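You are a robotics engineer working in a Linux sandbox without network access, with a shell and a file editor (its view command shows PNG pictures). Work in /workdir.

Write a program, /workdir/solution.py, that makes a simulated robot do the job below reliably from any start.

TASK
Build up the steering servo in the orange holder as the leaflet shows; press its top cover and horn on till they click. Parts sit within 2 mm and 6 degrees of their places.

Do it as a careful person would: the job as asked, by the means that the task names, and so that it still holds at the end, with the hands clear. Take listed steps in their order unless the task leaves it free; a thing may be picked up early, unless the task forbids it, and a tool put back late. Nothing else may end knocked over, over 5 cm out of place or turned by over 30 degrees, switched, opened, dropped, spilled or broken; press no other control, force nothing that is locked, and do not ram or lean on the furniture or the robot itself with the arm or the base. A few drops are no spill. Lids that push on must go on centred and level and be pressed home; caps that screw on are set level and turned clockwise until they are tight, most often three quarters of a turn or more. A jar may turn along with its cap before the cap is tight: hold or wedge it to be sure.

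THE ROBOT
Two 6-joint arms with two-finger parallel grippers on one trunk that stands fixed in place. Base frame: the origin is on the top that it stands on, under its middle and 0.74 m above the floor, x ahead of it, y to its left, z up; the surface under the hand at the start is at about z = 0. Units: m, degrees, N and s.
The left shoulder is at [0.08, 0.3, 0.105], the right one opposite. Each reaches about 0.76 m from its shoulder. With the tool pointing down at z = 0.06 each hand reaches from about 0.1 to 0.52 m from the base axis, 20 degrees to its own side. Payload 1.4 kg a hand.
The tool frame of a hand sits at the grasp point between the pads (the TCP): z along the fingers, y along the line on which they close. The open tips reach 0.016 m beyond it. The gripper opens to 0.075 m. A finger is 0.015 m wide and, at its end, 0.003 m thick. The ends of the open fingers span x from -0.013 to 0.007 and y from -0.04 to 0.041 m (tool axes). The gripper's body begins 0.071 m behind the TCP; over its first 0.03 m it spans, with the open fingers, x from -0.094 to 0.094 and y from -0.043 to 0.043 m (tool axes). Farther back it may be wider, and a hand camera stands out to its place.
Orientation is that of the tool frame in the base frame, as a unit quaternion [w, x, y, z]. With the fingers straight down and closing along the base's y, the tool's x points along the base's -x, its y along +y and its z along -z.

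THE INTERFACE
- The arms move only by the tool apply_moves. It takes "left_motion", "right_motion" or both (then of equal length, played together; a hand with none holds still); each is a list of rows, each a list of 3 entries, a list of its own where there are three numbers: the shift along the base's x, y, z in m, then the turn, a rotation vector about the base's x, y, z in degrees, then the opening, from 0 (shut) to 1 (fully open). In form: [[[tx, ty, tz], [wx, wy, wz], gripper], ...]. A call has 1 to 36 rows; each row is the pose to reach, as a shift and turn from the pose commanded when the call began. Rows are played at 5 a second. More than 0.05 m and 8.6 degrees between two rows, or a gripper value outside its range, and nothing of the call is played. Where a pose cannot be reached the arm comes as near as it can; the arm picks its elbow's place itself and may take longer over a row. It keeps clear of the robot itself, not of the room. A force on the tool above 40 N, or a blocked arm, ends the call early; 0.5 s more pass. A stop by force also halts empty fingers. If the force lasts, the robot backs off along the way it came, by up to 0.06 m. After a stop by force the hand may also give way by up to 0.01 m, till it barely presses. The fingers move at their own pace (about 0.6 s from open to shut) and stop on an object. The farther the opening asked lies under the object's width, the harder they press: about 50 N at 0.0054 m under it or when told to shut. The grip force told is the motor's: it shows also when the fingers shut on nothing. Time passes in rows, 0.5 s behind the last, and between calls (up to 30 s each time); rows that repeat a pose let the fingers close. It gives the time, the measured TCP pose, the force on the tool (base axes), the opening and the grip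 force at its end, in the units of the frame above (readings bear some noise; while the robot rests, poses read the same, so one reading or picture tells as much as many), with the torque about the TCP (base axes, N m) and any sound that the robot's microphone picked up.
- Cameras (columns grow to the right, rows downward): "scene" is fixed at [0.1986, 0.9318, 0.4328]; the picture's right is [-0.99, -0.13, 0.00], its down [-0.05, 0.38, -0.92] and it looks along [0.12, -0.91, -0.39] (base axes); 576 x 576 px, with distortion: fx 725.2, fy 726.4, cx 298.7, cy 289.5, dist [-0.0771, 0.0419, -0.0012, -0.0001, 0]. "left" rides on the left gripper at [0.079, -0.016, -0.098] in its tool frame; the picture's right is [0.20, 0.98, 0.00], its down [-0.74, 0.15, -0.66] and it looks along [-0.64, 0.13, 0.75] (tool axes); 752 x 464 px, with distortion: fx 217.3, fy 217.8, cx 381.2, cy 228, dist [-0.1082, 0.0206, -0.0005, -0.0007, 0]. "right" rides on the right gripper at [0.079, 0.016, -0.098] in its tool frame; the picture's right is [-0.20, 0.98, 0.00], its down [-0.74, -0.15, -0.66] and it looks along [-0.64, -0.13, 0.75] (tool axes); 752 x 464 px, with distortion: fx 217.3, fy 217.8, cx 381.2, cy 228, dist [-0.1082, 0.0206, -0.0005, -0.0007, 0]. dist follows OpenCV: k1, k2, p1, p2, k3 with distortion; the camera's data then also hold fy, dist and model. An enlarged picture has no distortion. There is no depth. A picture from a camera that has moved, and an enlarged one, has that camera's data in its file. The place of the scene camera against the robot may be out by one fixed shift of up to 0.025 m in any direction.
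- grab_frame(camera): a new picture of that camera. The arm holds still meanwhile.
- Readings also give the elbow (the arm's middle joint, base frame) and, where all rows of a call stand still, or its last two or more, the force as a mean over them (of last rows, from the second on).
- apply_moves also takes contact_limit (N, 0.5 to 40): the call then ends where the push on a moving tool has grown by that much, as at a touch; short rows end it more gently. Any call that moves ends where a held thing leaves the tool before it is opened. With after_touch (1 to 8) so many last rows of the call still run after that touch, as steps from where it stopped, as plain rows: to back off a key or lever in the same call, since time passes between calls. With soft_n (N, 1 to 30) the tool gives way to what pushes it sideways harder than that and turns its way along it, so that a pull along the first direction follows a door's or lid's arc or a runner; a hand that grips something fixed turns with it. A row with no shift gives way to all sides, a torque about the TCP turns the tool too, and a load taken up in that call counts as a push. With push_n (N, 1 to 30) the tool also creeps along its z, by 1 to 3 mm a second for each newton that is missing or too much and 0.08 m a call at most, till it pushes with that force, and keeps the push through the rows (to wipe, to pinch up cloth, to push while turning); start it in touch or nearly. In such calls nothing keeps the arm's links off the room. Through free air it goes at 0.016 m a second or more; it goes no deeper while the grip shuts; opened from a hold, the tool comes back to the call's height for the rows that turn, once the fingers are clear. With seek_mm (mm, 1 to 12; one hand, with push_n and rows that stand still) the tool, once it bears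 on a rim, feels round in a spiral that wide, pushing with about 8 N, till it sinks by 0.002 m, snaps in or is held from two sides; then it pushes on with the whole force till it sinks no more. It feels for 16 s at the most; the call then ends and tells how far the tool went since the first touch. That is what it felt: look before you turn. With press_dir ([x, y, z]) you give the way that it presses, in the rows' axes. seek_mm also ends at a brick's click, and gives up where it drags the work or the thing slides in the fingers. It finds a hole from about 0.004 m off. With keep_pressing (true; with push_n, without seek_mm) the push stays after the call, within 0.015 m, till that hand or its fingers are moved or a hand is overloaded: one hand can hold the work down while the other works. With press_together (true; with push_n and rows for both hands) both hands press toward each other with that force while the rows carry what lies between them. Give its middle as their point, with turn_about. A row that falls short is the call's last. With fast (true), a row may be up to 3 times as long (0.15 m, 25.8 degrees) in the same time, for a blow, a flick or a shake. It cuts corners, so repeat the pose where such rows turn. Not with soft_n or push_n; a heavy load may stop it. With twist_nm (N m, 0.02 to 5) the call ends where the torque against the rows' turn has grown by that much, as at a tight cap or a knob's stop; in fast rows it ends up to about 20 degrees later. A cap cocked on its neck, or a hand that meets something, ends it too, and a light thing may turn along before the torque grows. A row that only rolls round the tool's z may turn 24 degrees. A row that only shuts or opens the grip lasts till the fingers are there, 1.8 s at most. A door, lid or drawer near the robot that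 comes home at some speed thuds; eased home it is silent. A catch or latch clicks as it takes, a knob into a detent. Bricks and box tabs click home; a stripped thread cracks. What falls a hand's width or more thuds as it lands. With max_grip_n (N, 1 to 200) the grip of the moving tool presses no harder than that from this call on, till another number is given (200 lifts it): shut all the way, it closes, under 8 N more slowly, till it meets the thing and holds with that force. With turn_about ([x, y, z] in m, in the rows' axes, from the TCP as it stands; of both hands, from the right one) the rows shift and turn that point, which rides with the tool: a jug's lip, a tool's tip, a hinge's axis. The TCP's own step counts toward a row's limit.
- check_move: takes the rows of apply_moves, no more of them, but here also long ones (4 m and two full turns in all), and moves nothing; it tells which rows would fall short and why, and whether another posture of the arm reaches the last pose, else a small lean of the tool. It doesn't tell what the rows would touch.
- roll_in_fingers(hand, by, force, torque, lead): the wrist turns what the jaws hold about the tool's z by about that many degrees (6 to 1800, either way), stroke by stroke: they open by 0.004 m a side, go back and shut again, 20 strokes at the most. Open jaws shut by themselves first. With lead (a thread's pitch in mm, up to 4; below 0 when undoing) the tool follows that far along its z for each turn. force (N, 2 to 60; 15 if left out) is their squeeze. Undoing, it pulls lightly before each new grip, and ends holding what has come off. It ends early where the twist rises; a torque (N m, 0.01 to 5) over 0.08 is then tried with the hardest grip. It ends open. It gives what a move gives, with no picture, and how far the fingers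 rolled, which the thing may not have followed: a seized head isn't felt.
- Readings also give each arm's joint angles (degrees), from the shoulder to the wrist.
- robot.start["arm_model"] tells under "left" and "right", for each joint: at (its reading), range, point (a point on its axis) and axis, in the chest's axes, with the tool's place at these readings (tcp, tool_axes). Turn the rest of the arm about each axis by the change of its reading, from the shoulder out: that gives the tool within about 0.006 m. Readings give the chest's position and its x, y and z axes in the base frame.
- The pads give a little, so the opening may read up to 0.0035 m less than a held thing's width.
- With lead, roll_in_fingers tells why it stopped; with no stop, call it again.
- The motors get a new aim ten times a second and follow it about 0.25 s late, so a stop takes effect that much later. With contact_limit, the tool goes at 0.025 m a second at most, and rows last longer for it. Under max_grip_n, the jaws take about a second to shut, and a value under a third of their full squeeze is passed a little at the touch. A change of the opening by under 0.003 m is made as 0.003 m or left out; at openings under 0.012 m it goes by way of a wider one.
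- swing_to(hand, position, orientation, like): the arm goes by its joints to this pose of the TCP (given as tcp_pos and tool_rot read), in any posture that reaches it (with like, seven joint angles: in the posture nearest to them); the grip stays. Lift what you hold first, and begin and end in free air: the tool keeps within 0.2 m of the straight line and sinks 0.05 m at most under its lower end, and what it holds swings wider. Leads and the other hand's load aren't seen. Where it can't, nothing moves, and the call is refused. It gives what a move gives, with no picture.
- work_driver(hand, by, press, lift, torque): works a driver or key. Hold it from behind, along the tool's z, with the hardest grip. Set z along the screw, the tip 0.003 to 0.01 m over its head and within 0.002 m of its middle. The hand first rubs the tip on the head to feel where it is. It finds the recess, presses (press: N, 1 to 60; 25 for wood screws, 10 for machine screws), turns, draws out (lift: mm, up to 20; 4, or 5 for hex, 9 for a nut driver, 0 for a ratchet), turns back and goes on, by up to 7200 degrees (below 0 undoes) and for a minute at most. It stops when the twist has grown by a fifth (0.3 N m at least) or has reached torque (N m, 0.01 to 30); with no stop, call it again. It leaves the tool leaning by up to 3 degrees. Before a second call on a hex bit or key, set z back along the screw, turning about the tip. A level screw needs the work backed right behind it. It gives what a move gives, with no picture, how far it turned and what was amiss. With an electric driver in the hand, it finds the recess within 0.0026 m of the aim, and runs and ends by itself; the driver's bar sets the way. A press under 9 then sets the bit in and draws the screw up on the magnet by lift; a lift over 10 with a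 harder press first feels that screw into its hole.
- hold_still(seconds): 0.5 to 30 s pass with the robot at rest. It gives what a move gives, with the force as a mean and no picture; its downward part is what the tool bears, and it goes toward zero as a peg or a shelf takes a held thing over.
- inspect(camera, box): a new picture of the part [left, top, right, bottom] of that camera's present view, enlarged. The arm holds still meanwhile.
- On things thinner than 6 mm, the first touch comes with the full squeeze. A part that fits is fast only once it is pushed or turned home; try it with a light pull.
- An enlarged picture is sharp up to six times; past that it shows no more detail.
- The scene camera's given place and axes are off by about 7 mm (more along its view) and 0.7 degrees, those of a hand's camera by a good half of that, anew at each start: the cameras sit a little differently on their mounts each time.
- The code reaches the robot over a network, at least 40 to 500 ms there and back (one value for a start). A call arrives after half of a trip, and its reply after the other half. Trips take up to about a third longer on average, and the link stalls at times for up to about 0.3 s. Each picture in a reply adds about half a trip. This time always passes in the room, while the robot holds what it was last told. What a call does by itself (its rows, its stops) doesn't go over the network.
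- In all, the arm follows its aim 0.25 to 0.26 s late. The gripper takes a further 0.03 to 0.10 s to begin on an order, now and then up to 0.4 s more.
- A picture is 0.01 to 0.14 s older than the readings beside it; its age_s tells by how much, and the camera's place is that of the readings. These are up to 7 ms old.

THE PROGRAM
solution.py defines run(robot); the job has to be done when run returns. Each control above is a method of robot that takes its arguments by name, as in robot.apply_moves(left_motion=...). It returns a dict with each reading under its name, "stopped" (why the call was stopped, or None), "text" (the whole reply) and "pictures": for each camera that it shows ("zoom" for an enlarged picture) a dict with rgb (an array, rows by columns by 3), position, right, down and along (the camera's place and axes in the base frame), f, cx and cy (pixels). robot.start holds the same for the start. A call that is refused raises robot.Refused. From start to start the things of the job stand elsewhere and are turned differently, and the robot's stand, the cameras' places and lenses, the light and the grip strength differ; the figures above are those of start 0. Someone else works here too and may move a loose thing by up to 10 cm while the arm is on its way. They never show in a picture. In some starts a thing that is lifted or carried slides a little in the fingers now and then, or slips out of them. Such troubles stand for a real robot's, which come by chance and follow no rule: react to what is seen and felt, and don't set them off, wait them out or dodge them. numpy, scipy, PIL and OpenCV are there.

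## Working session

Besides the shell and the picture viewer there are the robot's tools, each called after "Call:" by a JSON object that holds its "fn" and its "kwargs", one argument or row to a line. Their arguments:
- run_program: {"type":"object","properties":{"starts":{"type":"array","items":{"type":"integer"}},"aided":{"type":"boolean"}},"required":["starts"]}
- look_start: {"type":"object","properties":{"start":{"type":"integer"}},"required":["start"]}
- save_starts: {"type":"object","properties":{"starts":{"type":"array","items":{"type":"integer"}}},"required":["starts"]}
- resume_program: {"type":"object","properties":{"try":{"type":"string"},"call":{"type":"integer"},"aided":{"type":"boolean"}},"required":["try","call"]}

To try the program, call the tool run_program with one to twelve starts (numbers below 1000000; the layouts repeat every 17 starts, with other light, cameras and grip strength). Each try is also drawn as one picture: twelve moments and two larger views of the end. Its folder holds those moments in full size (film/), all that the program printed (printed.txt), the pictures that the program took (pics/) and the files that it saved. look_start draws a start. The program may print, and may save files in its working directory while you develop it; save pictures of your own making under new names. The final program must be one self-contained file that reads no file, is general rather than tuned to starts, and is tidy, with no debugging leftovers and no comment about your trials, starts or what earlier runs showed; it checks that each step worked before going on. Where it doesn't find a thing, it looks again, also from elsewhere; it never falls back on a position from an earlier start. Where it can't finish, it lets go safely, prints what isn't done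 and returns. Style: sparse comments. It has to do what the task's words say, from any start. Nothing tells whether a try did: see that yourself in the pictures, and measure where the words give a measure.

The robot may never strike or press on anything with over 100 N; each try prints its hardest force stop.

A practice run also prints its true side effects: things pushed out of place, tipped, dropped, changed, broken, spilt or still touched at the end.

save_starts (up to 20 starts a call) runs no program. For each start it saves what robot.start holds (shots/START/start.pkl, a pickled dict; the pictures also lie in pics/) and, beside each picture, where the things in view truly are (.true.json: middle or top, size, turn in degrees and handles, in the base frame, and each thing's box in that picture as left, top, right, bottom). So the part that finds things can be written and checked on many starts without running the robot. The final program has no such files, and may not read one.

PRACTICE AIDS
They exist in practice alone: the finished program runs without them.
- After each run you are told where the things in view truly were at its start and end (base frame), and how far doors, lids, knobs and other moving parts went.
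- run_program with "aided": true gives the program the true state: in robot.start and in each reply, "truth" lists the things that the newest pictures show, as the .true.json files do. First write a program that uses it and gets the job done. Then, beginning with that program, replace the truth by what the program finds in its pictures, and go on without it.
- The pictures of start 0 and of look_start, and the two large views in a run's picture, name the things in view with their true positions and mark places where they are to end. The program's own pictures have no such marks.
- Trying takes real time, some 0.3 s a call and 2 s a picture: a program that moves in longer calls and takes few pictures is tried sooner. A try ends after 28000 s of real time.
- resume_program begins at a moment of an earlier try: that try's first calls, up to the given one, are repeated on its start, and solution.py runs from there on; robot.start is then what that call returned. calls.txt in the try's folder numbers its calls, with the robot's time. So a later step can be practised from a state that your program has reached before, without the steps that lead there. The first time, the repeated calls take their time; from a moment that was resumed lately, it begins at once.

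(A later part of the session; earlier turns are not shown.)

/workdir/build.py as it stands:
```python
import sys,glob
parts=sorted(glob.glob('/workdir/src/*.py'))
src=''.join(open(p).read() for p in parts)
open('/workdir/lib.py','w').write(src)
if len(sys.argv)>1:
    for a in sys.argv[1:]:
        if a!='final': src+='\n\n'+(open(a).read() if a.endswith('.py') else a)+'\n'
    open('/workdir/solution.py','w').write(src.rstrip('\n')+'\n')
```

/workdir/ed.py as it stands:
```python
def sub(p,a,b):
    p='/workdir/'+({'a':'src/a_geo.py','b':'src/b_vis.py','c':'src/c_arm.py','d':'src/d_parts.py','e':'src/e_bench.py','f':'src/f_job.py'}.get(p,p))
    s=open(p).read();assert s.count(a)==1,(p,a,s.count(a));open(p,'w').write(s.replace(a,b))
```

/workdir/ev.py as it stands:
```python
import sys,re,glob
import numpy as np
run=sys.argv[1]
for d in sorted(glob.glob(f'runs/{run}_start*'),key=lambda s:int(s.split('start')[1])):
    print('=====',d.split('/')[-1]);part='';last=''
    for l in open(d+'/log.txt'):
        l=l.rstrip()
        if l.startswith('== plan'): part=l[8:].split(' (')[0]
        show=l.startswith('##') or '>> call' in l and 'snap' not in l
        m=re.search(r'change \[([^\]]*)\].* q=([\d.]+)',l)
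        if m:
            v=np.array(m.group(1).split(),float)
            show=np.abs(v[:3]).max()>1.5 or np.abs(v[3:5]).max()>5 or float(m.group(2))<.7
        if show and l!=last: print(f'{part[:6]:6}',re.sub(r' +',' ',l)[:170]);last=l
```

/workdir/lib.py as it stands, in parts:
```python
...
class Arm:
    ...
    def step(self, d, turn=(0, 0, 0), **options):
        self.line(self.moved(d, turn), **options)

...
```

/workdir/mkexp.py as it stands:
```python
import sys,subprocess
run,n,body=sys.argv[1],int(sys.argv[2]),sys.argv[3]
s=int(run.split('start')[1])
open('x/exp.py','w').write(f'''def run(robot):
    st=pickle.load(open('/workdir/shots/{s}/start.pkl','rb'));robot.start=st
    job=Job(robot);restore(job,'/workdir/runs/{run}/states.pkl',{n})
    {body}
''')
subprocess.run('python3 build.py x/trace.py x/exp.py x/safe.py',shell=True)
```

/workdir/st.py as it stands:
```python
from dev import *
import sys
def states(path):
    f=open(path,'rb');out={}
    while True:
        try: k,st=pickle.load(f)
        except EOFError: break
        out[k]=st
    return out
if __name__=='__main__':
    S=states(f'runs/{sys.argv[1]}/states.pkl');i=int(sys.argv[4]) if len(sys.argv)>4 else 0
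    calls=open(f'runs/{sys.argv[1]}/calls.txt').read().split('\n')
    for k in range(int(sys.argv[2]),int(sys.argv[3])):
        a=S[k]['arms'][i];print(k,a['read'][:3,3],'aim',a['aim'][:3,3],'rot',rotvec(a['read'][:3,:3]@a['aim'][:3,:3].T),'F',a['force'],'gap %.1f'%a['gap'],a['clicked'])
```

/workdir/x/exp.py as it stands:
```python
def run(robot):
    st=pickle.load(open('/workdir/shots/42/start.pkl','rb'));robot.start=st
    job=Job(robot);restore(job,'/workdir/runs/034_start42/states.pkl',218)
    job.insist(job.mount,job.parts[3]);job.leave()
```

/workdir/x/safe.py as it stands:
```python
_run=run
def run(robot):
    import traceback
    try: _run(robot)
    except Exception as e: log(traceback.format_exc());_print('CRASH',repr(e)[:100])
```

Call:
{"fn": "run_program", "kwargs": {
  "starts": [44,45,46,47,48,49,50,51,52,53]
}}

```text
start 44: the program ran to its end; ended at 786 s after 503 calls; force stops 0; side effects: none; picture: runs/038_start44/film.png
truly, at the start (base frame, m): servo case middle [0.241, 0.071, 0.03], turned -163.0 degrees; servo gear middle [0.339, 0.37, 0.024], turned -155.0 degrees; servo gear middle [0.434, 0.413, 0.025], turned -155.0 degrees; servo gear middle [0.456, 0.366, 0.025], turned -155.0 degrees; output gear middle [0.387, 0.392, 0.034], turned -155.0 degrees; ball bearing middle [0.408, 0.344, 0.023], turned -155.0 degrees; dust seal middle [0.361, 0.323, 0.022], turned -155.0 degrees; servo top cover middle [0.311, -0.068, 0.015], turned -10.0 degrees; servo horn middle [0.139, 0.055, 0.006], turned -147.0 degrees; peg block middle [0.398, 0.368, 0.013], turned -155.0 degrees; notebook middle [0.262, -0.368, 0.007], turned -143.0 degrees; leaflet middle [0.596, 0.083, 0.133], turned -115.0 degrees
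truly, at the end (base frame, m): servo case middle [0.388, 0.17, 0.036], turned -135.0 degrees; servo gear middle [0.389, 0.17, 0.048], turned -67.0 degrees; servo gear middle [0.377, 0.158, 0.053], turned 141.0 degrees; output gear middle [0.377, 0.158, 0.071], turned 37.0 degrees; dust seal middle [0.377, 0.158, 0.075], turned 19.0 degrees; servo top cover middle [0.388, 0.17, 0.059], turned -135.0 degrees; servo horn middle [0.377, 0.158, 0.082], turned 0.0 degrees; notebook middle [0.262, -0.368, 0.007], turned -143.0 degrees; peg block middle [0.398, 0.368, 0.013], turned -155.0 degrees
the brass gear slipped out of the fingers
The servo is built.

start 45: the program ran to its end; ended at 609 s after 456 calls; force stops 0; side effects: none; picture: runs/038_start45/film.png
truly, at the start (base frame, m): servo case middle [0.194, 0.109, 0.03], turned -138.0 degrees; servo gear middle [0.393, 0.262, 0.024], turned -170.0 degrees; servo gear middle [0.495, 0.281, 0.025], turned -170.0 degrees; servo gear middle [0.504, 0.229, 0.025], turned -170.0 degrees; output gear middle [0.444, 0.271, 0.034], turned -170.0 degrees; ball bearing middle [0.453, 0.22, 0.023], turned -170.0 degrees; dust seal middle [0.402, 0.211, 0.022], turned -170.0 degrees; servo top cover middle [0.226, 0.024, 0.015], turned 118.0 degrees; servo horn middle [0.093, 0.0, 0.006], turned -55.0 degrees; peg block middle [0.448, 0.246, 0.013], turned -170.0 degrees; notebook middle [0.191, -0.438, 0.007], turned -143.0 degrees; leaflet middle [0.516, -0.032, 0.133], turned -134.0 degrees
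truly, at the end (base frame, m): servo case middle [0.318, 0.098, 0.036], turned -135.0 degrees; servo gear middle [0.307, 0.087, 0.053], turned -19.0 degrees; servo gear middle [0.319, 0.099, 0.058], turned -26.0 degrees; output gear middle [0.307, 0.087, 0.071], turned 10.0 degrees; ball bearing middle [0.306, 0.087, 0.067], turned 63.0 degrees; dust seal middle [0.307, 0.087, 0.075], turned 22.0 degrees; servo top cover middle [0.318, 0.098, 0.059], turned -135.0 degrees; servo horn middle [0.307, 0.087, 0.082], turned 136.0 degrees; notebook middle [0.191, -0.438, 0.007], turned -143.0 degrees; peg block middle [0.448, 0.246, 0.013], turned -170.0 degrees; leaflet middle [0.516, -0.032, 0.133], turned -134.0 degrees
the horn does not go home
The servo is built.

start 46: the program ran to its end; ended at 416 s after 338 calls; force stops 0; side effects: none; picture: runs/038_start46/film.png
truly, at the start (base frame, m): servo case middle [0.17, 0.169, 0.03], turned 114.0 degrees; servo gear middle [0.416, 0.184, 0.024], turned -109.0 degrees; servo gear middle [0.45, 0.282, 0.025], turned -109.0 degrees; servo gear middle [0.5, 0.265, 0.025], turned -109.0 degrees; output gear middle [0.433, 0.233, 0.034], turned -109.0 degrees; ball bearing middle [0.483, 0.216, 0.023], turned -109.0 degrees; dust seal middle [0.466, 0.167, 0.022], turned -109.0 degrees; servo top cover middle [0.209, -0.01, 0.015], turned -173.0 degrees; servo horn middle [0.395, 0.058, 0.006], turned -177.0 degrees; peg block middle [0.458, 0.224, 0.013], turned -109.0 degrees; notebook middle [0.191, -0.438, 0.007], turned -143.0 degrees; leaflet middle [0.501, -0.1, 0.133], turned -132.0 degrees
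truly, at the end (base frame, m): servo case middle [0.319, 0.099, 0.036], turned -135.0 degrees; servo gear middle [0.32, 0.1, 0.048], turned 119.0 degrees; servo gear middle [0.308, 0.088, 0.053], turned 72.0 degrees; servo gear middle [0.32, 0.099, 0.058], turned 104.0 degrees; output gear middle [0.307, 0.088, 0.071], turned 125.0 degrees; ball bearing middle [0.308, 0.088, 0.067], turned 124.0 degrees; dust seal middle [0.308, 0.088, 0.075], turned 109.0 degrees; servo top cover middle [0.319, 0.099, 0.059], turned -135.0 degrees; servo horn middle [0.307, 0.088, 0.082], turned 89.0 degrees; notebook middle [0.191, -0.438, 0.007], turned -143.0 degrees; peg block middle [0.458, 0.224, 0.013], turned -109.0 degrees; leaflet middle [0.501, -0.1, 0.133], turned -132.0 degrees
The servo is built.

start 47: the program ran to its end; ended at 633 s after 365 calls; force stops 0; side effects: none; picture: runs/038_start47/film.png
truly, at the start (base frame, m): servo case middle [0.176, 0.18, 0.03], turned -169.0 degrees; servo gear middle [0.488, 0.318, 0.024], turned -125.0 degrees; servo gear middle [0.547, 0.404, 0.025], turned -125.0 degrees; servo gear middle [0.59, 0.374, 0.025], turned -125.0 degrees; output gear middle [0.517, 0.361, 0.034], turned -125.0 degrees; ball bearing middle [0.56, 0.331, 0.023], turned -125.0 degrees; dust seal middle [0.53, 0.289, 0.022], turned -125.0 degrees; servo top cover middle [0.509, 0.156, 0.015], turned 63.0 degrees; servo horn middle [0.199, -0.004, 0.006], turned -51.0 degrees; notebook middle [0.262, -0.368, 0.007], turned -143.0 degrees; leaflet middle [0.555, -0.034, 0.133], turned -141.0 degrees
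truly, at the end (base frame, m): servo case middle [0.389, 0.17, 0.036], turned -135.0 degrees; output gear middle [0.378, 0.158, 0.071], turned 18.0 degrees; dust seal middle [0.378, 0.158, 0.075], turned 14.0 degrees; servo top cover middle [0.389, 0.17, 0.059], turned -135.0 degrees; servo horn middle [0.378, 0.158, 0.082], turned -91.0 degrees; notebook middle [0.262, -0.368, 0.007], turned -143.0 degrees; peg block middle [0.539, 0.346, 0.013], turned -125.0 degrees
the top cover is not where it was
The servo is built.

start 48: the program ran to its end; ended at 467 s after 335 calls; force stops 0; side effects: none; picture: runs/038_start48/film.png
truly, at the start (base frame, m): servo case middle [0.16, 0.072, 0.03], turned -50.0 degrees; servo gear middle [0.288, 0.232, 0.024], turned -109.0 degrees; servo gear middle [0.322, 0.331, 0.025], turned -109.0 degrees; servo gear middle [0.372, 0.314, 0.025], turned -109.0 degrees; output gear middle [0.305, 0.281, 0.034], turned -109.0 degrees; ball bearing middle [0.355, 0.264, 0.023], turned -109.0 degrees; dust seal middle [0.338, 0.215, 0.022], turned -109.0 degrees; servo top cover middle [0.115, -0.106, 0.015], turned -124.0 degrees; servo horn middle [0.084, -0.009, 0.006], turned 39.0 degrees; peg block middle [0.33, 0.273, 0.013], turned -109.0 degrees; leaflet middle [0.527, -0.02, 0.133], turned -149.0 degrees; notebook middle [0.191, -0.438, 0.007], turned -143.0 degrees
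truly, at the end (base frame, m): servo case middle [0.318, 0.099, 0.036], turned -135.0 degrees; servo gear middle [0.319, 0.099, 0.048], turned 131.0 degrees; servo gear middle [0.307, 0.087, 0.053], turned 125.0 degrees; servo gear middle [0.319, 0.099, 0.058], turned 30.0 degrees; output gear middle [0.307, 0.087, 0.071], turned 122.0 degrees; ball bearing middle [0.307, 0.087, 0.067], turned 79.0 degrees; dust seal middle [0.307, 0.087, 0.075], turned 102.0 degrees; servo top cover middle [0.318, 0.099, 0.059], turned -135.0 degrees; servo horn middle [0.307, 0.087, 0.082], turned 134.0 degrees; notebook middle [0.191, -0.438, 0.007], turned -143.0 degrees; peg block middle [0.33, 0.273, 0.013], turned -109.0 degrees
The servo is built.

start 49: the program ran to its end; ended at 524 s after 415 calls; force stops 0; side effects: none; picture: runs/038_start49/film.png
truly, at the start (base frame, m): servo case middle [0.219, 0.034, 0.03], turned -107.0 degrees; servo gear middle [0.408, 0.227, 0.024], turned -101.0 degrees; servo gear middle [0.427, 0.329, 0.025], turned -101.0 degrees; servo gear middle [0.478, 0.32, 0.025], turned -101.0 degrees; output gear middle [0.418, 0.278, 0.034], turned -101.0 degrees; ball bearing middle [0.469, 0.269, 0.023], turned -101.0 degrees; dust seal middle [0.459, 0.218, 0.022], turned -101.0 degrees; servo top cover middle [0.171, 0.088, 0.015], turned 34.0 degrees; servo horn middle [0.177, -0.143, 0.006], turned 24.0 degrees; peg block middle [0.443, 0.273, 0.013], turned -101.0 degrees; notebook middle [0.191, -0.438, 0.007], turned -143.0 degrees; leaflet middle [0.495, -0.102, 0.133], turned -133.0 degrees
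truly, at the end (base frame, m): servo case middle [0.319, 0.099, 0.036], turned -135.0 degrees; servo gear middle [0.319, 0.1, 0.048], turned -174.0 degrees; ball bearing middle [0.307, 0.088, 0.067], turned 103.0 degrees; dust seal middle [0.308, 0.087, 0.075], turned 98.0 degrees; servo top cover middle [0.319, 0.099, 0.059], turned -136.0 degrees; servo horn middle [0.307, 0.087, 0.082], turned -135.0 degrees; notebook middle [0.191, -0.438, 0.007], turned -143.0 degrees; peg block middle [0.443, 0.274, 0.013], turned -101.0 degrees; leaflet middle [0.495, -0.102, 0.133], turned -133.0 degrees
The servo is built.

start 50: the program ran to its end; ended at 517 s after 374 calls; force stops 0; side effects: none; picture: runs/038_start50/film.png
truly, at the start (base frame, m): servo case middle [0.203, 0.141, 0.03], turned 75.0 degrees; servo gear middle [0.331, 0.178, 0.024], turned -127.0 degrees; servo gear middle [0.394, 0.261, 0.025], turned -127.0 degrees; servo gear middle [0.435, 0.229, 0.025], turned -127.0 degrees; output gear middle [0.362, 0.219, 0.034], turned -127.0 degrees; ball bearing middle [0.404, 0.188, 0.023], turned -127.0 degrees; dust seal middle [0.372, 0.147, 0.022], turned -127.0 degrees; servo top cover middle [0.153, -0.072, 0.015], turned -144.0 degrees; servo horn middle [0.274, -0.25, 0.006], turned 157.0 degrees; peg block middle [0.383, 0.204, 0.013], turned -127.0 degrees; leaflet middle [0.472, -0.025, 0.133], turned -143.0 degrees; notebook middle [0.12, -0.509, 0.007], turned -143.0 degrees; parts bin middle [0.792, 0.148, 0.063], turned -131.0 degrees
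truly, at the end (base frame, m): servo case middle [0.247, 0.028, 0.036], turned -135.0 degrees; servo gear middle [0.248, 0.029, 0.048], turned 123.0 degrees; servo gear middle [0.235, 0.017, 0.053], turned 119.0 degrees; output gear middle [0.236, 0.016, 0.071], turned 113.0 degrees; dust seal middle [0.236, 0.016, 0.075], turned 124.0 degrees; servo top cover middle [0.247, 0.028, 0.059], turned -135.0 degrees; servo horn middle [0.236, 0.016, 0.082], turned -180.0 degrees; peg block middle [0.383, 0.204, 0.013], turned -128.0 degrees; notebook middle [0.12, -0.509, 0.007], turned -143.0 degrees; leaflet middle [0.466, -0.021, 0.133], turned -145.0 degrees
The servo is built.

start 51: the program ran to its end; ended at 518 s after 398 calls; force stops 0; side effects: none; picture: runs/038_start51/film.png
truly, at the start (base frame, m): servo case middle [0.268, -0.006, 0.03], turned 123.0 degrees; servo gear middle [0.356, 0.273, 0.024], turned -123.0 degrees; servo gear middle [0.413, 0.36, 0.025], turned -123.0 degrees; servo gear middle [0.457, 0.331, 0.025], turned -123.0 degrees; output gear middle [0.385, 0.317, 0.034], turned -123.0 degrees; ball bearing middle [0.428, 0.288, 0.023], turned -123.0 degrees; dust seal middle [0.399, 0.245, 0.022], turned -123.0 degrees; servo top cover middle [0.221, -0.107, 0.015], turned 56.0 degrees; servo horn middle [0.324, 0.209, 0.006], turned -69.0 degrees; peg block middle [0.406, 0.302, 0.013], turned -123.0 degrees; notebook middle [0.191, -0.438, 0.007], turned -143.0 degrees; leaflet middle [0.562, 0.001, 0.133], turned -126.0 degrees
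truly, at the end (base frame, m): servo case middle [0.319, 0.099, 0.036], turned -135.0 degrees; output gear middle [0.307, 0.088, 0.071], turned 75.0 degrees; dust seal middle [0.307, 0.088, 0.075], turned 109.0 degrees; servo top cover middle [0.319, 0.099, 0.059], turned -135.0 degrees; servo horn middle [0.307, 0.088, 0.082], turned 134.0 degrees; notebook middle [0.191, -0.438, 0.007], turned -143.0 degrees; peg block middle [0.406, 0.302, 0.013], turned -123.0 degrees
the case slipped out of the fingers
The servo is built.

start 52: the program ran to its end; ended at 523 s after 371 calls; force stops 0; side effects: none; picture: runs/038_start52/film.png
truly, at the start (base frame, m): servo case middle [0.358, 0.303, 0.03], turned 70.0 degrees; servo gear middle [0.451, 0.209, 0.024], turned -109.0 degrees; servo gear middle [0.485, 0.307, 0.025], turned -109.0 degrees; servo gear middle [0.534, 0.29, 0.025], turned -109.0 degrees; output gear middle [0.468, 0.258, 0.034], turned -109.0 degrees; ball bearing middle [0.517, 0.241, 0.023], turned -109.0 degrees; dust seal middle [0.5, 0.192, 0.022], turned -109.0 degrees; servo top cover middle [0.178, 0.117, 0.015], turned -44.0 degrees; servo horn middle [0.464, 0.093, 0.006], turned -31.0 degrees; peg block middle [0.492, 0.25, 0.013], turned -109.0 degrees; notebook middle [0.191, -0.438, 0.007], turned -143.0 degrees; leaflet middle [0.496, -0.098, 0.133], turned -132.0 degrees
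truly, at the end (base frame, m): servo case middle [0.318, 0.099, 0.036], turned -135.0 degrees; servo gear middle [0.319, 0.099, 0.048], turned 125.0 degrees; servo gear middle [0.307, 0.087, 0.053], turned 128.0 degrees; servo gear middle [0.319, 0.099, 0.058], turned 26.0 degrees; output gear middle [0.307, 0.087, 0.071], turned 150.0 degrees; ball bearing middle [0.307, 0.087, 0.067], turned 48.0 degrees; dust seal middle [0.307, 0.087, 0.075], turned 74.0 degrees; servo top cover middle [0.318, 0.099, 0.059], turned -135.0 degrees; servo horn middle [0.307, 0.087, 0.082], turned 135.0 degrees; notebook middle [0.191, -0.438, 0.007], turned -143.0 degrees; peg block middle [0.492, 0.25, 0.013], turned -109.0 degrees; leaflet middle [0.496, -0.098, 0.133], turned -132.0 degrees
The servo is built.

start 53: the program ran to its end; ended at 527 s after 383 calls; force stops 0; side effects: none; picture: runs/038_start53/film.png
truly, at the start (base frame, m): servo case middle [0.416, -0.355, 0.03], turned -92.0 degrees; servo gear middle [0.13, -0.004, 0.024], turned -125.0 degrees; servo gear middle [0.19, 0.081, 0.025], turned -125.0 degrees; servo gear middle [0.233, 0.051, 0.025], turned -125.0 degrees; output gear middle [0.16, 0.039, 0.034], turned -125.0 degrees; ball bearing middle [0.202, 0.008, 0.023], turned -125.0 degrees; dust seal middle [0.172, -0.034, 0.022], turned -125.0 degrees; servo top cover middle [0.26, -0.313, 0.015], turned 149.0 degrees; servo horn middle [0.331, -0.232, 0.006], turned -75.0 degrees; parts bin middle [0.605, 0.315, 0.063], turned -86.0 degrees; leaflet middle [0.579, -0.127, 0.133], turned -81.0 degrees; peg block middle [0.181, 0.024, 0.013], turned -125.0 degrees; thumb nut middle [0.32, 0.665, 0.006], turned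 -90.0 degrees; notebook middle [0.595, -0.625, 0.007], turned -98.0 degrees; thumb nut middle [0.27, 0.665, 0.006], turned -90.0 degrees; white body shell middle [0.605, 0.671, 0.043], turned 90.0 degrees
truly, at the end (base frame, m): servo case middle [0.305, -0.155, 0.036], turned -90.0 degrees; output gear middle [0.306, -0.17, 0.071], turned 20.0 degrees; dust seal middle [0.306, -0.17, 0.075], turned 94.0 degrees; servo top cover middle [0.305, -0.155, 0.059], turned -91.0 degrees; servo horn middle [0.306, -0.17, 0.082], turned -45.0 degrees; thumb nut middle [0.27, 0.665, 0.006], turned -90.0 degrees; peg block middle [0.181, 0.024, 0.013], turned -125.0 degrees; finned controller middle [0.205, 0.695, 0.011], turned -90.0 degrees; motor heat sink middle [0.12, 0.695, 0.025], turned -90.0 degrees; leaflet middle [0.579, -0.127, 0.133], turned -81.0 degrees; parts bin middle [0.605, 0.315, 0.063], turned -86.0 degrees
The servo is built.
```

```bash
cd /workdir && python3 ev.py 038 | cut -c1-165 | head -120; for s in 44 45 46 47 48 49 50 51 52 53; do echo -n "$s: "; grep -c "lowered False" runs/038_start$s/log.txt; done
```

```text
===== 038_start44
brass   >> call 115 ['stopped in row 4 (left hand): the held thing left the tool; the commanded pose is now the measured one'] [0.4342, 0.4161, 0.0621] 0.0
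brass  ## the brass gear slipped out of the fingers
top co  load [ 2.7 -0.38 26.54] change [-0.53 -0.35 1.54 -0.05 0.67 0.36] f143 q=0.87 n=184 [body:0.72 bore:0.74 inner:1.00 outer:0.97] gap 31.5
dust s  load [ 3.27 -0.06 12.35] change [ 1.03 0.59 1.58 -0.57 0.06 -0.45] f161 q=0.96 n=97 [lip:0.85 rim:1.00] gap 14.9
horn   ## The servo is built.
===== 038_start45
top co  load [ 4.21 -0.24 27.53] change [ 1.73 0.21 0.63 0.33 -0.63 0.11] f106 q=0.90 n=217 [body:0.74 bore:0.97 inner:1.00 outer:1.00] gap 31.6
dust s  load [ 1.39 -0.12 9.35] change [ 1.29 0.6 2.05 0.45 -0.15 -0.03] f123 q=0.94 n=98 [lip:0.89 rim:0.96] gap 14.8
horn   ## the horn does not go home
horn    load [ 1.61 0.75 18.09] change [-0.32 0.78 0.51 4.04 0.13 0.34] f167 q=0.66 n=163 [bore:0.35 disc:0.99 holes:0.42] gap 26.9
horn   ## The servo is built.
===== 038_start46
dust s  load [ 4.8 -0. 11.75] change [ 0.04 -1.48 2.1 -0.91 0.62 -0.23] f122 q=0.99 n=112 [lip:0.97 rim:1.00] gap 15.0
horn   ## The servo is built.
===== 038_start47
brass   load [ 3.13 -0.13 17.46] change [-0.53 0.06 -0.44 0.49 0.15 -0.16] f052 q=0.66 n=68 [bore:0.59 teeth:0.70] gap 21.6
top co ## the top cover is not where it was
horn   ## The servo is built.
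===== 038_start48
dust s  load [ 2.49 -0.07 11.96] change [ 0.58 -0.45 1.56 0.09 -0.52 -0.62] f116 q=0.99 n=107 [lip:0.98 rim:1.00] gap 15.2
dust s  load [ 3.44 -0.21 10.43] change [ 0.8 -0.55 1.53 0.48 0.19 0.2 ] f122 q=0.72 n=72 [lip:0.60 rim:0.76] gap 15.2
horn   ## The servo is built.
===== 038_start49
white   load [ 2.18 -0.2 13.53] change [ 0.26 0.32 -0.41 0.79 -1.13 -0.35] f038 q=0.67 n=81 [bore:0.56 teeth:0.71] gap 21.2
dust s  load [ 3.22 -0.02 11.48] change [ 0.6 -0.72 1.75 0.07 0.63 -0.43] f162 q=0.89 n=91 [lip:0.73 rim:0.96] gap 15.2
horn   ## The servo is built.
===== 038_start50
horn   ## The servo is built.
===== 038_start51
case    >> call 38 ['stopped in row 4 (left hand): the held thing left the tool; the commanded pose is now the measured one'] [0.2607, -0.0186, 0.0922] 0.0043
case   ## the case slipped out of the fingers
dust s  load [ 2.34 -0.14 10.9 ] change [ 0.55 -0.89 1.72 -0.39 -0.8 -0.92] f139 q=0.91 n=105 [lip:0.87 rim:0.93] gap 14.9
horn   ## The servo is built.
===== 038_start52
dust s  load [ 4.92 -0.29 12.51] change [ 0.98 -0.18 1.31 -0.69 0.25 0.6 ] f142 q=0.62 n=60 [lip:0.22 rim:0.79] gap 15.2
horn   ## The servo is built.
===== 038_start53
dust s  load [ 2.1 0.06 11.35] change [ 1.26 0.36 1.83 0.18 -0.01 0.42] f135 q=0.97 n=105 [lip:0.95 rim:0.98] gap 14.9
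dust s  load [3.38 0.27 9.6 ] change [ 1.28 0.22 1.75 -0.09 -1. -0.18] f142 q=0.95 n=100 [lip:0.84 rim:1.00] gap 14.9
horn   ## The servo is built.
44: 0
45: 2
46: 0
47: 0
48: 0
49: 4
50: 0
51: 0
52: 0
53: 0
```

```bash
cd /workdir && sed -n '/== plan horn/,$p' runs/038_start45/log.txt | grep -v "holder ok" | cut -c1-170 | head -70; echo; grep -B12 -A2 "lowered False" runs/038_start49/log.txt | grep -v "holder ok" | cut -c1-150 | head -60
```

```text
== plan horn (85.5,-1.6,0.0 yaw 32.8 tilt 0.0) 21.3 right [ 28.   42.  175.1  40. ] call 326
  calibrate right True
  r horn ok (88.6,-11.9,9.1 yaw 34.9 tilt 0.6) f146 q=0.98 n=202 [bore:1.00 disc:0.96 holes:1.00]
== plan horn (79.7,-7.9,0.0 yaw 35.0 tilt 0.0) 16.7 right [ 28.    42.   176.14  32.  ] call 334
  r horn ok (80.4,-7.2,1.1 yaw 34.9 tilt 0.4) f147 q=0.99 n=201 [bore:1.00 disc:0.97 holes:1.00]
  r horn ok (77.7,-7.0,-0.5 yaw 34.8 tilt 0.2) f148 q=0.92 n=231 [bore:1.00 disc:0.84 holes:1.00]
  r horn ok (76.9,-6.5,0.0 yaw 35.0 tilt 0.0) f149 q=0.87 n=222 [bore:1.00 disc:0.74 holes:1.00]
  r horn ok (76.7,-6.5,0.1 yaw 35.1 tilt 0.1) f150 q=0.89 n=228 [bore:0.97 disc:0.80 holes:1.00]
    took [ 5.29  0.   18.81] gap 26.5 call 344
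    load [ 4.9  -0.16 18.83] change [-0.16  0.35  0.19 -0.17  0.16 -0.66] f152 q=0.98 n=205 [bore:1.00 disc:0.97 holes:0.98] gap 26.5
    at [  2.98 -14.9   16.7 ] tilt 1.6 lag -0.0 f -0.1
    at [ 2.3  -0.03  2.81] tilt 0.4 lag 2.9 f 1.3
    at [-0.15  0.09 -2.37] tilt 0.4 lag 0.8 f 0.3
    at [-0.16 -0.17  0.06] tilt 0.4 lag 1.3 f -0.3
    lower, call 355
    at [ 1.63 -0.39  1.53] tilt 0.6 lag 2.3 f 0.5
    at [ 2.2  -0.03  1.41] tilt 1.2 lag 6.3 f 2.1
    load [ 5.3  -0.15 18.3 ] change [ 0.47 -0.4   0.23 -0.15 -0.05  0.04] f159 q=0.91 n=193 [bore:1.00 disc:0.83 holes:0.97] gap 26.5
    lowered True
    pressed False [-0.5  0.   1.5] lag 6.2
## the horn does not go home
== plan horn (250.0,-30.0,0.0 yaw -51.6 tilt 0.0) 34.2 left [ 28.    42.   -60.08   0.  ] call 392
    set down
== plan horn (250.0,-30.0,0.0 yaw -51.6 tilt 0.0) 34.2 left [ 28.    42.   -60.08   0.  ] call 413
  l horn ok (255.5,-31.4,0.7 yaw -54.9 tilt 0.2) f161 q=0.95 n=200 [bore:1.00 disc:0.90 holes:0.99]
  l horn ok (254.0,-30.9,2.4 yaw -55.1 tilt 0.6) f162 q=0.92 n=253 [bore:0.92 disc:0.96 holes:0.85]
  l horn ok (254.5,-31.0,0.4 yaw -55.1 tilt 0.5) f163 q=0.88 n=269 [bore:0.72 disc:0.97 holes:0.82]
  l horn ok (253.5,-31.6,0.5 yaw -55.2 tilt 0.4) f164 q=0.87 n=266 [bore:0.71 disc:0.96 holes:0.78]
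  l horn ok (253.2,-31.7,0.2 yaw -55.3 tilt 0.4) f165 q=0.89 n=272 [bore:0.80 disc:0.96 holes:0.80]
    took [ 1.22  0.   18.59] gap 26.9 call 426
    load [ 1.61  0.75 18.09] change [-0.32  0.78  0.51  4.04  0.13  0.34] f167 q=0.66 n=163 [bore:0.35 disc:0.99 holes:0.42] gap 26.9
    at [ 1.98  1.39 19.77] tilt 3.5 lag 0.4 f 0.1
    at [-3.47 -1.21  2.14] tilt 0.6 lag 2.9 f -0.3
    at [-0.91  0.56 -0.13] tilt 0.5 lag 2.6 f -0.3
    at [-0.29 -0.62 -0.32] tilt 0.5 lag 2.1 f 0.0
    at [ 0.24 -0.04 -0.23] tilt 0.5 lag 2.1 f 0.5
    lower, call 439
    at [0.22 0.07 1.2 ] tilt 0.5 lag 3.0 f 1.2
    lowered True
    >> call 451 ['heard: snap'] [0.3125, 0.0844, 0.0946] 0.0269
    pressed True [-0.9  1.2 -0.3] lag 1.7
## The servo is built.

    lower, call 239
    at [ 0.28  0.3  33.73] tilt 0.5 lag 2.0 f 0.1
    at [ 0.81 -0.15 27.32] tilt 0.5 lag 2.2 f -0.6
    at [ 1.03  0.39 21.  ] tilt 0.7 lag 2.2 f 0.5
    at [ 1.    0.77 15.35] tilt 0.7 lag 2.8 f 2.1
    at [-0.39  1.5  15.14] tilt 1.1 lag 8.2 f 4.7
    load [ 1.95 -0.72 27.28] change [-0.41 -0.17  0.35 -0.23  0.29  0.1 ] f111 q=0.83 n=172 [body:0.67 bore:0.83 inner:0.80 outer:0.97] gap 31.2
    lowered False
    load [ 2.84 -1.23 26.38] change [-0.92 -0.51  0.88 -0.56  0.52  0.28] f112 q=0.92 n=192 [body:0.89 bore:0.87 inner:0.87 outer:0.97] gap 31.2
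--
    lower, call 257
    at [ 0.01  0.26 33.13] tilt 0.6 lag 1.6 f 0.3
    at [ 0.1   0.26 26.41] tilt 0.6 lag 1.8 f -0.2
    at [ 0.2   0.43 19.51] tilt 0.6 lag 2.0 f 0.6
    at [ 0.12  1.22 16.26] tilt 0.8 lag 5.7 f 4.0
    at [-0.85  1.45 16.16] tilt 1.5 lag 10.4 f 6.4
    load [ 2.31 -0.78 26.92] change [ 0.56  0.45 -0.52  0.63 -0.3  -0.14] f121 q=0.81 n=165 [body:0.63 bore:0.74 inner:0.80 outer:0.97] gap 31.2
    lowered False
    load [ 3.35 -1.18 25.89] change [-1.08 -0.4   1.   -0.2   0.66  0.55] f122 q=0.91 n=193 [body:0.89 bore:0.83 inner:0.91 outer:0.94] gap 31.2
--
    lower, call 279
    at [ 0.47 -0.11 32.99] tilt 0.2 lag 1.3 f 0.7
    at [ 0.64  0.43 27.2 ] tilt 0.3 lag 1.7 f 0.0
    at [ 0.66  0.64 22.4 ] tilt 0.3 lag 2.7 f -1.0
    at [ 0.77  0.26 17.66] tilt 0.3 lag 2.7 f 0.2
    at [ 0.36  0.14 15.22] tilt 0.2 lag 5.0 f 1.2
    load [ 3.59 -1.33 25.7 ] change [-0.25 -0.15  0.18 -0.14  0.09  0.13] f133 q=0.86 n=177 [body:0.82 bore:0.78 inner:0.73 outer:0.94] gap 31.2
    lowered False
    load [ 3.03 -1.13 26.25] change [ 0.58  0.2  -0.52  0.03 -0.22 -0.42] f134 q=0.96 n=202 [body:0.94 bore:1.00 inner:0.93 outer:0.98] gap 31.2
--
    lower, call 299
    at [ 0.27 -0.   33.72] tilt 0.3 lag 2.2 f 0.6
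    at [ 0.3   0.17 27.04] tilt 0.3 lag 2.3 f 0.5
    at [ 0.41  0.64 21.31] tilt 0.3 lag 3.0 f -0.3
    at [ 0.4   0.89 16.32] tilt 0.2 lag 3.8 f 2.4
    at [-0.32  1.2  16.21] tilt 0.3 lag 8.6 f 6.6
    load [ 3.45 -1.32 25.8 ] change [-0.43 -0.2   0.43  0.   -0.09  0.4 ] f144 q=0.86 n=176 [body:0.72 bore:0.96 inner:0.73 outer:0.98] gap 31.2
    lowered False
    load [ 2.96 -0.96 26.33] change [ 0.51  0.36 -0.51  0.27  0.03 -0.46] f145 q=0.86 n=176 [body:0.75 bore:0.91 inner:0.73 outer:0.98] gap 31.2
```

```bash
cd /workdir && python3 st.py 038_start45 354 394 1 | cut -c1-150; python3 st.py 038_start45 438 454 0 | cut -c1-150
```

```text
354 [306.2  80.4 107.1] aim [307.43  80.34 105.84] rot [ 0.08 -0.21  0.38] F [ 0.3  0.5 -0.3] gap 26.5 False
355 [306.2  80.4 107.1] aim [307.43  80.34 105.84] rot [ 0.08 -0.21  0.38] F [ 0.3  0.5 -0.3] gap 26.5 False
356 [307.3  81.6  98.1] aim [307.57  80.56  95.84] rot [ 0.43 -0.29  0.21] F [1.  1.1 0.5] gap 26.5 False
357 [307.3  81.6  98.1] aim [307.57  80.56  95.84] rot [ 0.43 -0.29  0.21] F [1.  1.1 0.5] gap 26.5 False
358 [307.6  81.8  97.6] aim [306.33  79.61  91.27] rot [ 0.96 -0.57  0.19] F [-2.4 -2.3  2.1] gap 26.5 False
359 [307.6  81.8  97.6] aim [306.33  79.61  91.27] rot [ 0.96 -0.57  0.19] F [-2.4 -2.3  2.1] gap 26.5 False
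360 [307.6  81.8  97.6] aim [306.33  79.61  91.27] rot [ 0.96 -0.57  0.19] F [-2.4 -2.3  2.1] gap 26.5 False
361 [307.4  82.4  97.7] aim [306.37  79.67  88.27] rot [ 0.96 -0.57  0.19] F [-1.4  0.2  3.9] gap 26.5 False
362 [307.1  82.8  97.5] aim [306.41  79.73  85.27] rot [ 1.08 -0.63  0.3 ] F [-0.5  0.5  6.6] gap 26.5 False
363 [306.8  83.   97.1] aim [306.45  79.79  82.27] rot [ 1.31 -0.8   0.25] F [0.1 0.  7.9] gap 26.5 False
364 [306.8  82.8  96.8] aim [306.49  79.85  79.27] rot [ 1.83 -1.08  0.23] F [-1.2 -1.   6.9] gap 26.5 False
365 [306.8  82.9  96.6] aim [306.5   79.87  76.39] rot [ 2.32 -1.35  0.09] F [-1.5 -3.4  6.1] gap 26.5 False
366 [306.8  82.9  96.6] aim [306.54  79.94  73.39] rot [ 2.36 -1.45  0.08] F [-2.9 -2.3  8.7] gap 26.5 False
367 [306.7  83.2  96.4] aim [306.58  80.    70.39] rot [ 2.36 -1.45  0.08] F [-2.  -1.9  9.3] gap 26.5 False
368 [307.2  83.5  96.2] aim [306.62  80.06  67.39] rot [ 2.57 -1.63  0.13] F [-1.2 -2.6 11.2] gap 26.5 False
369 [307.   83.8  96. ] aim [306.62  80.07  64.53] rot [ 3.27 -2.11  0.07] F [-2.3 -3.7 10.4] gap 26.5 False
370 [307.5  83.8  95.9] aim [306.63  80.09  61.67] rot [ 3.6  -2.13  0.09] F [-3.3 -4.3 10.2] gap 26.5 False
371 [307.7  84.4  95.6] aim [306.67  80.15  58.67] rot [ 3.73 -2.22  0.26] F [-3.2 -4.7 12.3] gap 26.5 False
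372 [307.9  84.8  95.4] aim [306.71  80.21  55.67] rot [ 3.85 -2.41  0.13] F [-3.5 -4.1 12.9] gap 26.5 False
373 [306.7  83.2  98. ] aim [306.33  79.61  91.27] rot [ 1.32 -0.61 -0.13] F [0.8 0.4 1.7] gap 26.5 False
374 [307.8  84.2  97.5] aim [306.37  79.67  88.27] rot [ 1.53 -0.79 -0.08] F [0.1 1.1 2. ] gap 26.5 False
375 [307.9  84.5  97.2] aim [306.41  79.73  85.27] rot [ 1.67 -0.85 -0.07] F [-0.8  0.5  4.1] gap 26.5 False
376 [308.3  84.4  97. ] aim [306.45  79.79  82.27] rot [ 1.67 -0.85 -0.07] F [-0.5  0.1  6.8] gap 26.5 False
377 [307.9  84.5  96.8] aim [306.49  79.85  79.27] rot [ 2.02 -1.08 -0.  ] F [-1.1 -1.3  5.7] gap 26.5 False
378 [307.6  84.7  96.6] aim [306.5   79.86  76.41] rot [ 2.63 -1.38 -0.15] F [-2.2 -2.3  6.5] gap 26.5 False
379 [307.9  84.7  96.5] aim [306.51  79.88  73.52] rot [ 3.1  -1.66 -0.21] F [-1.5 -2.6  7.1] gap 26.5 False
380 [308.   84.7  96.4] aim [306.55  79.94  70.52] rot [ 3.1  -1.66 -0.21] F [-1.9 -2.   8.3] gap 26.5 False
381 [307.8  84.9  96.2] aim [306.59  80.    67.52] rot [ 3.06 -1.71  0.04] F [-2.7 -3.1  9.2] gap 26.5 False
382 [307.8  85.   96.1] aim [306.62  80.07  64.52] rot [ 3.06 -1.71  0.04] F [-2.1 -2.5 10.6] gap 26.5 False
383 [307.8  85.2  95.8] aim [306.66  80.13  61.52] rot [ 3.06 -1.71  0.04] F [-2.5 -3.6 12.7] gap 26.5 False
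384 [308.3  85.3  95.5] aim [306.7   80.19  58.52] rot [ 3.54 -2.16  0.02] F [-3.5 -4.8 13. ] gap 26.5 False
385 [308.2  85.6  95.5] aim [306.7  80.2  55.7] rot [ 3.94 -2.73  0.1 ] F [-4.2 -5.4 13.2] gap 26.5 False
386 [308.5  85.7  95.4] aim [306.71  80.23  52.82] rot [ 4.21 -3.04  0.12] F [-5.  -6.1 13. ] gap 26.5 False
387 [308.5  85.8  95.2] aim [306.75  80.29  49.82] rot [ 4.21 -3.04  0.12] F [-3.8 -6.5 14.7] gap 26.5 False
388 [308.6  86.2  95. ] aim [306.79  80.35  46.82] rot [ 4.21 -3.04  0.12] F [-4.3 -6.1 15.5] gap 26.5 False
389 [308.6  86.6  94.5] aim [306.82  80.41  43.82] rot [ 4.46 -3.05  0.16] F [-5.3 -7.5 17.7] gap 26.5 False
390 [308.6  86.7  94.2] aim [306.86  80.48  40.82] rot [ 4.71 -3.33  0.2 ] F [-5.6 -7.9 17.1] gap 26.5 False
391 [308.7  86.9  94. ] aim [306.87  80.5   37.97] rot [ 4.78 -3.3   0.1 ] F [-5.3 -7.5 18.3] gap 26.5 False
392 [307.9  85.7  97.5] aim [306.33  79.61  91.27] rot [ 1.57 -0.89 -0.1 ] F [-0.5  0.   1.5] gap 26.5 False
393 [304.1  78.8 132.8] aim [305.75  78.68 135.87] rot [-0.37  0.42  0.06] F [ 0.6 -0.4 -0.1] gap 26.5 False
438 [311.1  83.6 106.3] aim [310.91  82.76 104.23] rot [ 0.09 -0.33  0.22] F [-0.2  0.3  0.5] gap 26.9 False
439 [311.1  83.6 106.3] aim [310.91  82.76 104.23] rot [ 0.09 -0.33  0.22] F [-0.2  0.3  0.5] gap 26.9 False
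440 [311.5  83.3  97.2] aim [310.96  82.7   94.23] rot [ 0.09 -0.33  0.22] F [0.1 0.1 1.2] gap 26.9 False
441 [311.5  83.3  97.2] aim [310.96  82.7   94.23] rot [ 0.09 -0.33  0.22] F [0.1 0.1 1.2] gap 26.9 False
442 [311.7  83.2  97. ] aim [310.97  82.68  91.23] rot [ 0.13 -0.44  0.22] F [ 1.3 -0.2  3.8] gap 26.9 False
443 [311.7  83.5  96.9] aim [310.99  82.66  88.22] rot [-0.13 -0.76  0.18] F [-0.3  0.   3.4] gap 26.9 False
444 [311.9  83.5  96.7] aim [311.    82.65  85.22] rot [-0.13 -0.76  0.18] F [ 0.1 -0.8  6.4] gap 26.9 False
445 [311.7  83.8  96.3] aim [311.02  82.63  82.22] rot [-0.46 -1.23  0.16] F [0.2 0.2 6.8] gap 26.9 False
446 [312.   84.7  96.3] aim [311.03  82.61  79.22] rot [-0.63 -1.79 -0.1 ] F [-0.7  0.5  7.3] gap 26.9 False
447 [312.1  84.6  96.2] aim [311.05  82.6   76.22] rot [-0.59 -1.9  -0.11] F [-0.5 -1.3  8.7] gap 26.9 False
448 [312.4  84.5  96.1] aim [311.06  82.59  73.21] rot [-0.43 -2.2  -0.05] F [-2.   0.9 10.6] gap 26.9 False
449 [312.5  84.5  95.9] aim [311.07  82.57  70.2 ] rot [-0.39 -2.32  0.05] F [-1.6 -0.5 11.9] gap 26.9 False
450 [313.1  84.3  95.7] aim [311.09  82.56  67.2 ] rot [-0.39 -2.32  0.05] F [-1.6 -1.8 13.5] gap 26.9 False
451 [312.5  84.4  94.6] aim [311.1   82.54  64.2 ] rot [-0.5  -2.35  0.06] F [-1.6 -0.7 14.5] gap 26.9 True
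452 [311.4  84.3  95.9] aim [310.96  82.7   94.23] rot [ 0.37 -0.47  0.07] F [-0.9  1.2 -0.3] gap 26.9 True
453 [311.3  83.8  95.6] aim [310.96  82.7   94.23] rot [ 0.49 -0.08  0.23] F [-1.02  1.3  -0.71] gap 34.7 True
```

```bash
cd /workdir && for d in runs/02[3-8]_start* runs/03[348]_start*; do [ -f $d/log.txt ] && awk -v d=$d '/^== plan/{p=$0} /pressed/{n=split(p,a,"["); print d, substr(p,9,5), a[2], $2}' $d/log.txt; done | sed 's/\] call [0-9]*//' | awk '{print $2, $(NF-1), $NF}' | sed 's/\.//' | sort | uniq -c | sort -k2,2 -k3n
```

```text
     22 horn 0 True
      3 horn 8 True
      2 horn 16 True
      1 horn 32 False
      5 horn 32 True
      2 horn 40 True
     31 top 0 True
      4 top 8 True
      2 top 16 True
      1 top 24 True
      1 top 32 True
      1 top 40 False
```

Call:
{"fn": "save_starts", "kwargs": {
  "starts": [45,49,50]
}}

```text
shots/45: start.pkl, pics/000_scene.true.json, pics/000_right.true.json, pics/000_left.true.json
shots/49: start.pkl, pics/000_scene.true.json, pics/000_right.true.json, pics/000_left.true.json
shots/50: start.pkl, pics/000_scene.true.json, pics/000_right.true.json, pics/000_left.true.json
```

```bash
cd /workdir && python3 - <<'E'
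from ed import sub
sub('f',"""        \"\"\"Pushes the load down in small steps, keeping the hand from tipping, till it clicks.\"\"\"
""","""        \"\"\"Pushes the load down in small steps till it clicks, yielding to side forces and keeping the hand from tipping.\"\"\"
""")
sub('f',"""arm.lag < 1.8 * most:
                arm.step((0, 0, -3), arm.toward""","""arm.lag < 2.4 * most:
                side = arm.force[:2] - np.clip(arm.force[:2], -1.5, 1.5)
                arm.step(np.r_[np.clip(0.6 * side, -2, 2), -3], arm.toward""")
E
python3 mkexp.py 038_start45 360 "a=job.arms[1];_print(job.press(a));job.release(a)"
```

```text
(no output)
```

Call:
{"fn": "resume_program", "kwargs": {
  "try": "038_start45",
  "call": 360
}}

```text
start 45: the program ran to its end; ended at 534 s after 46 calls; force stops 0; side effects: none; picture: runs/040_start45/film.png
truly, at the start (base frame, m): servo case middle [0.194, 0.109, 0.03], turned -138.0 degrees; servo gear middle [0.393, 0.262, 0.024], turned -170.0 degrees; servo gear middle [0.495, 0.281, 0.025], turned -170.0 degrees; servo gear middle [0.504, 0.229, 0.025], turned -170.0 degrees; output gear middle [0.444, 0.271, 0.034], turned -170.0 degrees; ball bearing middle [0.453, 0.22, 0.023], turned -170.0 degrees; dust seal middle [0.402, 0.211, 0.022], turned -170.0 degrees; servo top cover middle [0.226, 0.024, 0.015], turned 118.0 degrees; servo horn middle [0.093, 0.0, 0.006], turned -55.0 degrees; peg block middle [0.448, 0.246, 0.013], turned -170.0 degrees; notebook middle [0.191, -0.438, 0.007], turned -143.0 degrees; leaflet middle [0.516, -0.032, 0.133], turned -134.0 degrees
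truly, at the end (base frame, m): servo case middle [0.318, 0.099, 0.036], turned -135.0 degrees; servo gear middle [0.318, 0.099, 0.048], turned 48.0 degrees; servo gear middle [0.306, 0.087, 0.053], turned -19.0 degrees; output gear middle [0.307, 0.088, 0.071], turned 9.0 degrees; ball bearing middle [0.307, 0.088, 0.067], turned 63.0 degrees; dust seal middle [0.306, 0.087, 0.075], turned 23.0 degrees; servo top cover middle [0.318, 0.099, 0.059], turned -135.0 degrees; servo horn middle [0.307, 0.088, 0.082], turned 176.0 degrees; leaflet middle [0.516, -0.032, 0.133], turned -134.0 degrees; peg block middle [0.448, 0.246, 0.013], turned -170.0 degrees
True
```

```bash
cd /workdir && python3 st.py 040_start45 0 46 1 | cut -c1-150 | awk 'NR%2==1'; cat runs/040_start45/log.txt | cut -c1-150
```

```text
0 [307.6  81.8  97.6] aim [306.33  79.61  91.27] rot [ 0.96 -0.57  0.19] F [-2.4 -2.3  2.1] gap 26.5 False
2 [306.9  82.7  97.5] aim [305.88  79.24  85.26] rot [ 1.31 -0.8   0.25] F [0.2 0.  5.9] gap 26.5 False
4 [306.8  83.   97. ] aim [305.96  79.36  79.26] rot [ 1.7  -0.99  0.07] F [0.4 0.5 7.8] gap 26.5 False
6 [307.2  83.2  96.3] aim [306.01  79.44  73.38] rot [ 2.3  -1.39  0.27] F [-1.9 -3.9  7.3] gap 26.5 False
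8 [307.1  83.2  96.1] aim [305.84  78.08  67.48] rot [ 3.19 -2.01  0.27] F [-1.5 -3.   9.4] gap 26.5 False
10 [307.4  83.3  95.8] aim [304.49  76.4   61.56] rot [ 3.68 -2.1   0.26] F [-2.9 -2.9 11.4] gap 26.5 False
12 [307.   84.   95.4] aim [302.79  74.64  55.65] rot [ 4.86 -2.92  0.14] F [-2.4 -4.5 11.5] gap 26.5 False
14 [307.9  83.9  95.3] aim [301.61  71.06  49.84] rot [ 5.86 -3.5   0.24] F [-3.  -4.5 12.2] gap 26.5 False
16 [308.2  84.1  94.8] aim [300.16  67.76  43.89] rot [ 6.98 -4.11  0.28] F [-4.9 -5.3 14.7] gap 26.5 False
18 [307.8  84.   97.8] aim [306.33  79.61  91.27] rot [ 1.31 -0.8   0.25] F [-0.8 -1.4  0.7] gap 26.5 False
20 [308.2  84.8  97.3] aim [306.41  79.73  85.27] rot [ 1.67 -1.    0.17] F [0.4 0.  3.2] gap 26.5 False
22 [308.1  85.1  96.8] aim [306.49  79.85  79.27] rot [ 1.7  -0.99  0.07] F [ 0.1 -0.2  7.9] gap 26.5 False
24 [308.   85.   96.1] aim [306.54  79.93  73.41] rot [ 2.8  -1.61  0.07] F [-2.  -2.3  7.4] gap 26.5 False
26 [307.8  85.5  95.9] aim [305.3   78.53  67.52] rot [ 3.04 -1.78  0.08] F [-2.  -2.5 10.7] gap 26.5 False
28 [307.9  85.3  96. ] aim [305.    77.77  61.62] rot [ 4.1  -2.54  0.08] F [-2.9 -3.4 11.4] gap 26.5 False
30 [308.1  85.2  95.8] aim [302.95  74.69  55.68] rot [ 4.49 -2.93  0.06] F [-2.6 -3.3 11.5] gap 26.5 False
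32 [307.9  84.9  95.1] aim [300.95  72.69  49.75] rot [ 5.41 -3.75 -0.14] F [-3.7 -5.4 13. ] gap 26.5 False
34 [308.1  84.9  94.7] aim [298.59  68.78  43.92] rot [ 6.73 -4.52 -0.14] F [-4.2 -4.6 14. ] gap 26.5 False
36 [307.9  85.4  94.4] aim [295.79  65.09  37.95] rot [ 7.63 -4.98 -0.04] F [-2.6 -3.5 17.1] gap 26.5 False
38 [308.   85.7  93.9] aim [293.5   61.9   32.18] rot [ 8.76 -5.58  0.01] F [-4.5 -5.4 16.8] gap 26.5 False
40 [307.4  85.7  93.4] aim [290.4   58.06  26.25] rot [10.23 -6.5   0.03] F [-3.9 -5.5 18.4] gap 26.5 False
42 [307.5  86.   92. ] aim [287.49  54.09  20.31] rot [10.98 -7.06  0.12] F [-4.6 -6.5 21.6] gap 26.5 True
44 [308.4  84.6  95.8] aim [306.29  79.54  94.2 ] rot [ 1.13 -0.61  0.1 ] F [ 0.5  0.3 -0.9] gap 26.5 True
    >> call 42 ['heard: snap'] [0.3075, 0.086, 0.092] 0.0265
    pressed True [0.2 0.3 0.4] lag 4.4
```

```bash
cd /workdir && ls runs/038_start45 | grep -v "^f[0-9]\|^r[0-9]"; ls runs/038_start45/film | head -30; tail -3 runs/038_start45/printed.txt | cut -c1-200
```

```text
calls.txt
film
film.png
log.txt
pics
printed.txt
solution.py
states.pkl
00_0s.png
01_27s.png
02_64s.png
03_85s.png
04_107s.png
05_141s.png
06_199s.png
07_252s.png
08_312s.png
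09_386s.png
10_532s.png
11_609s.png
the horn does not go home
The servo is built.
```

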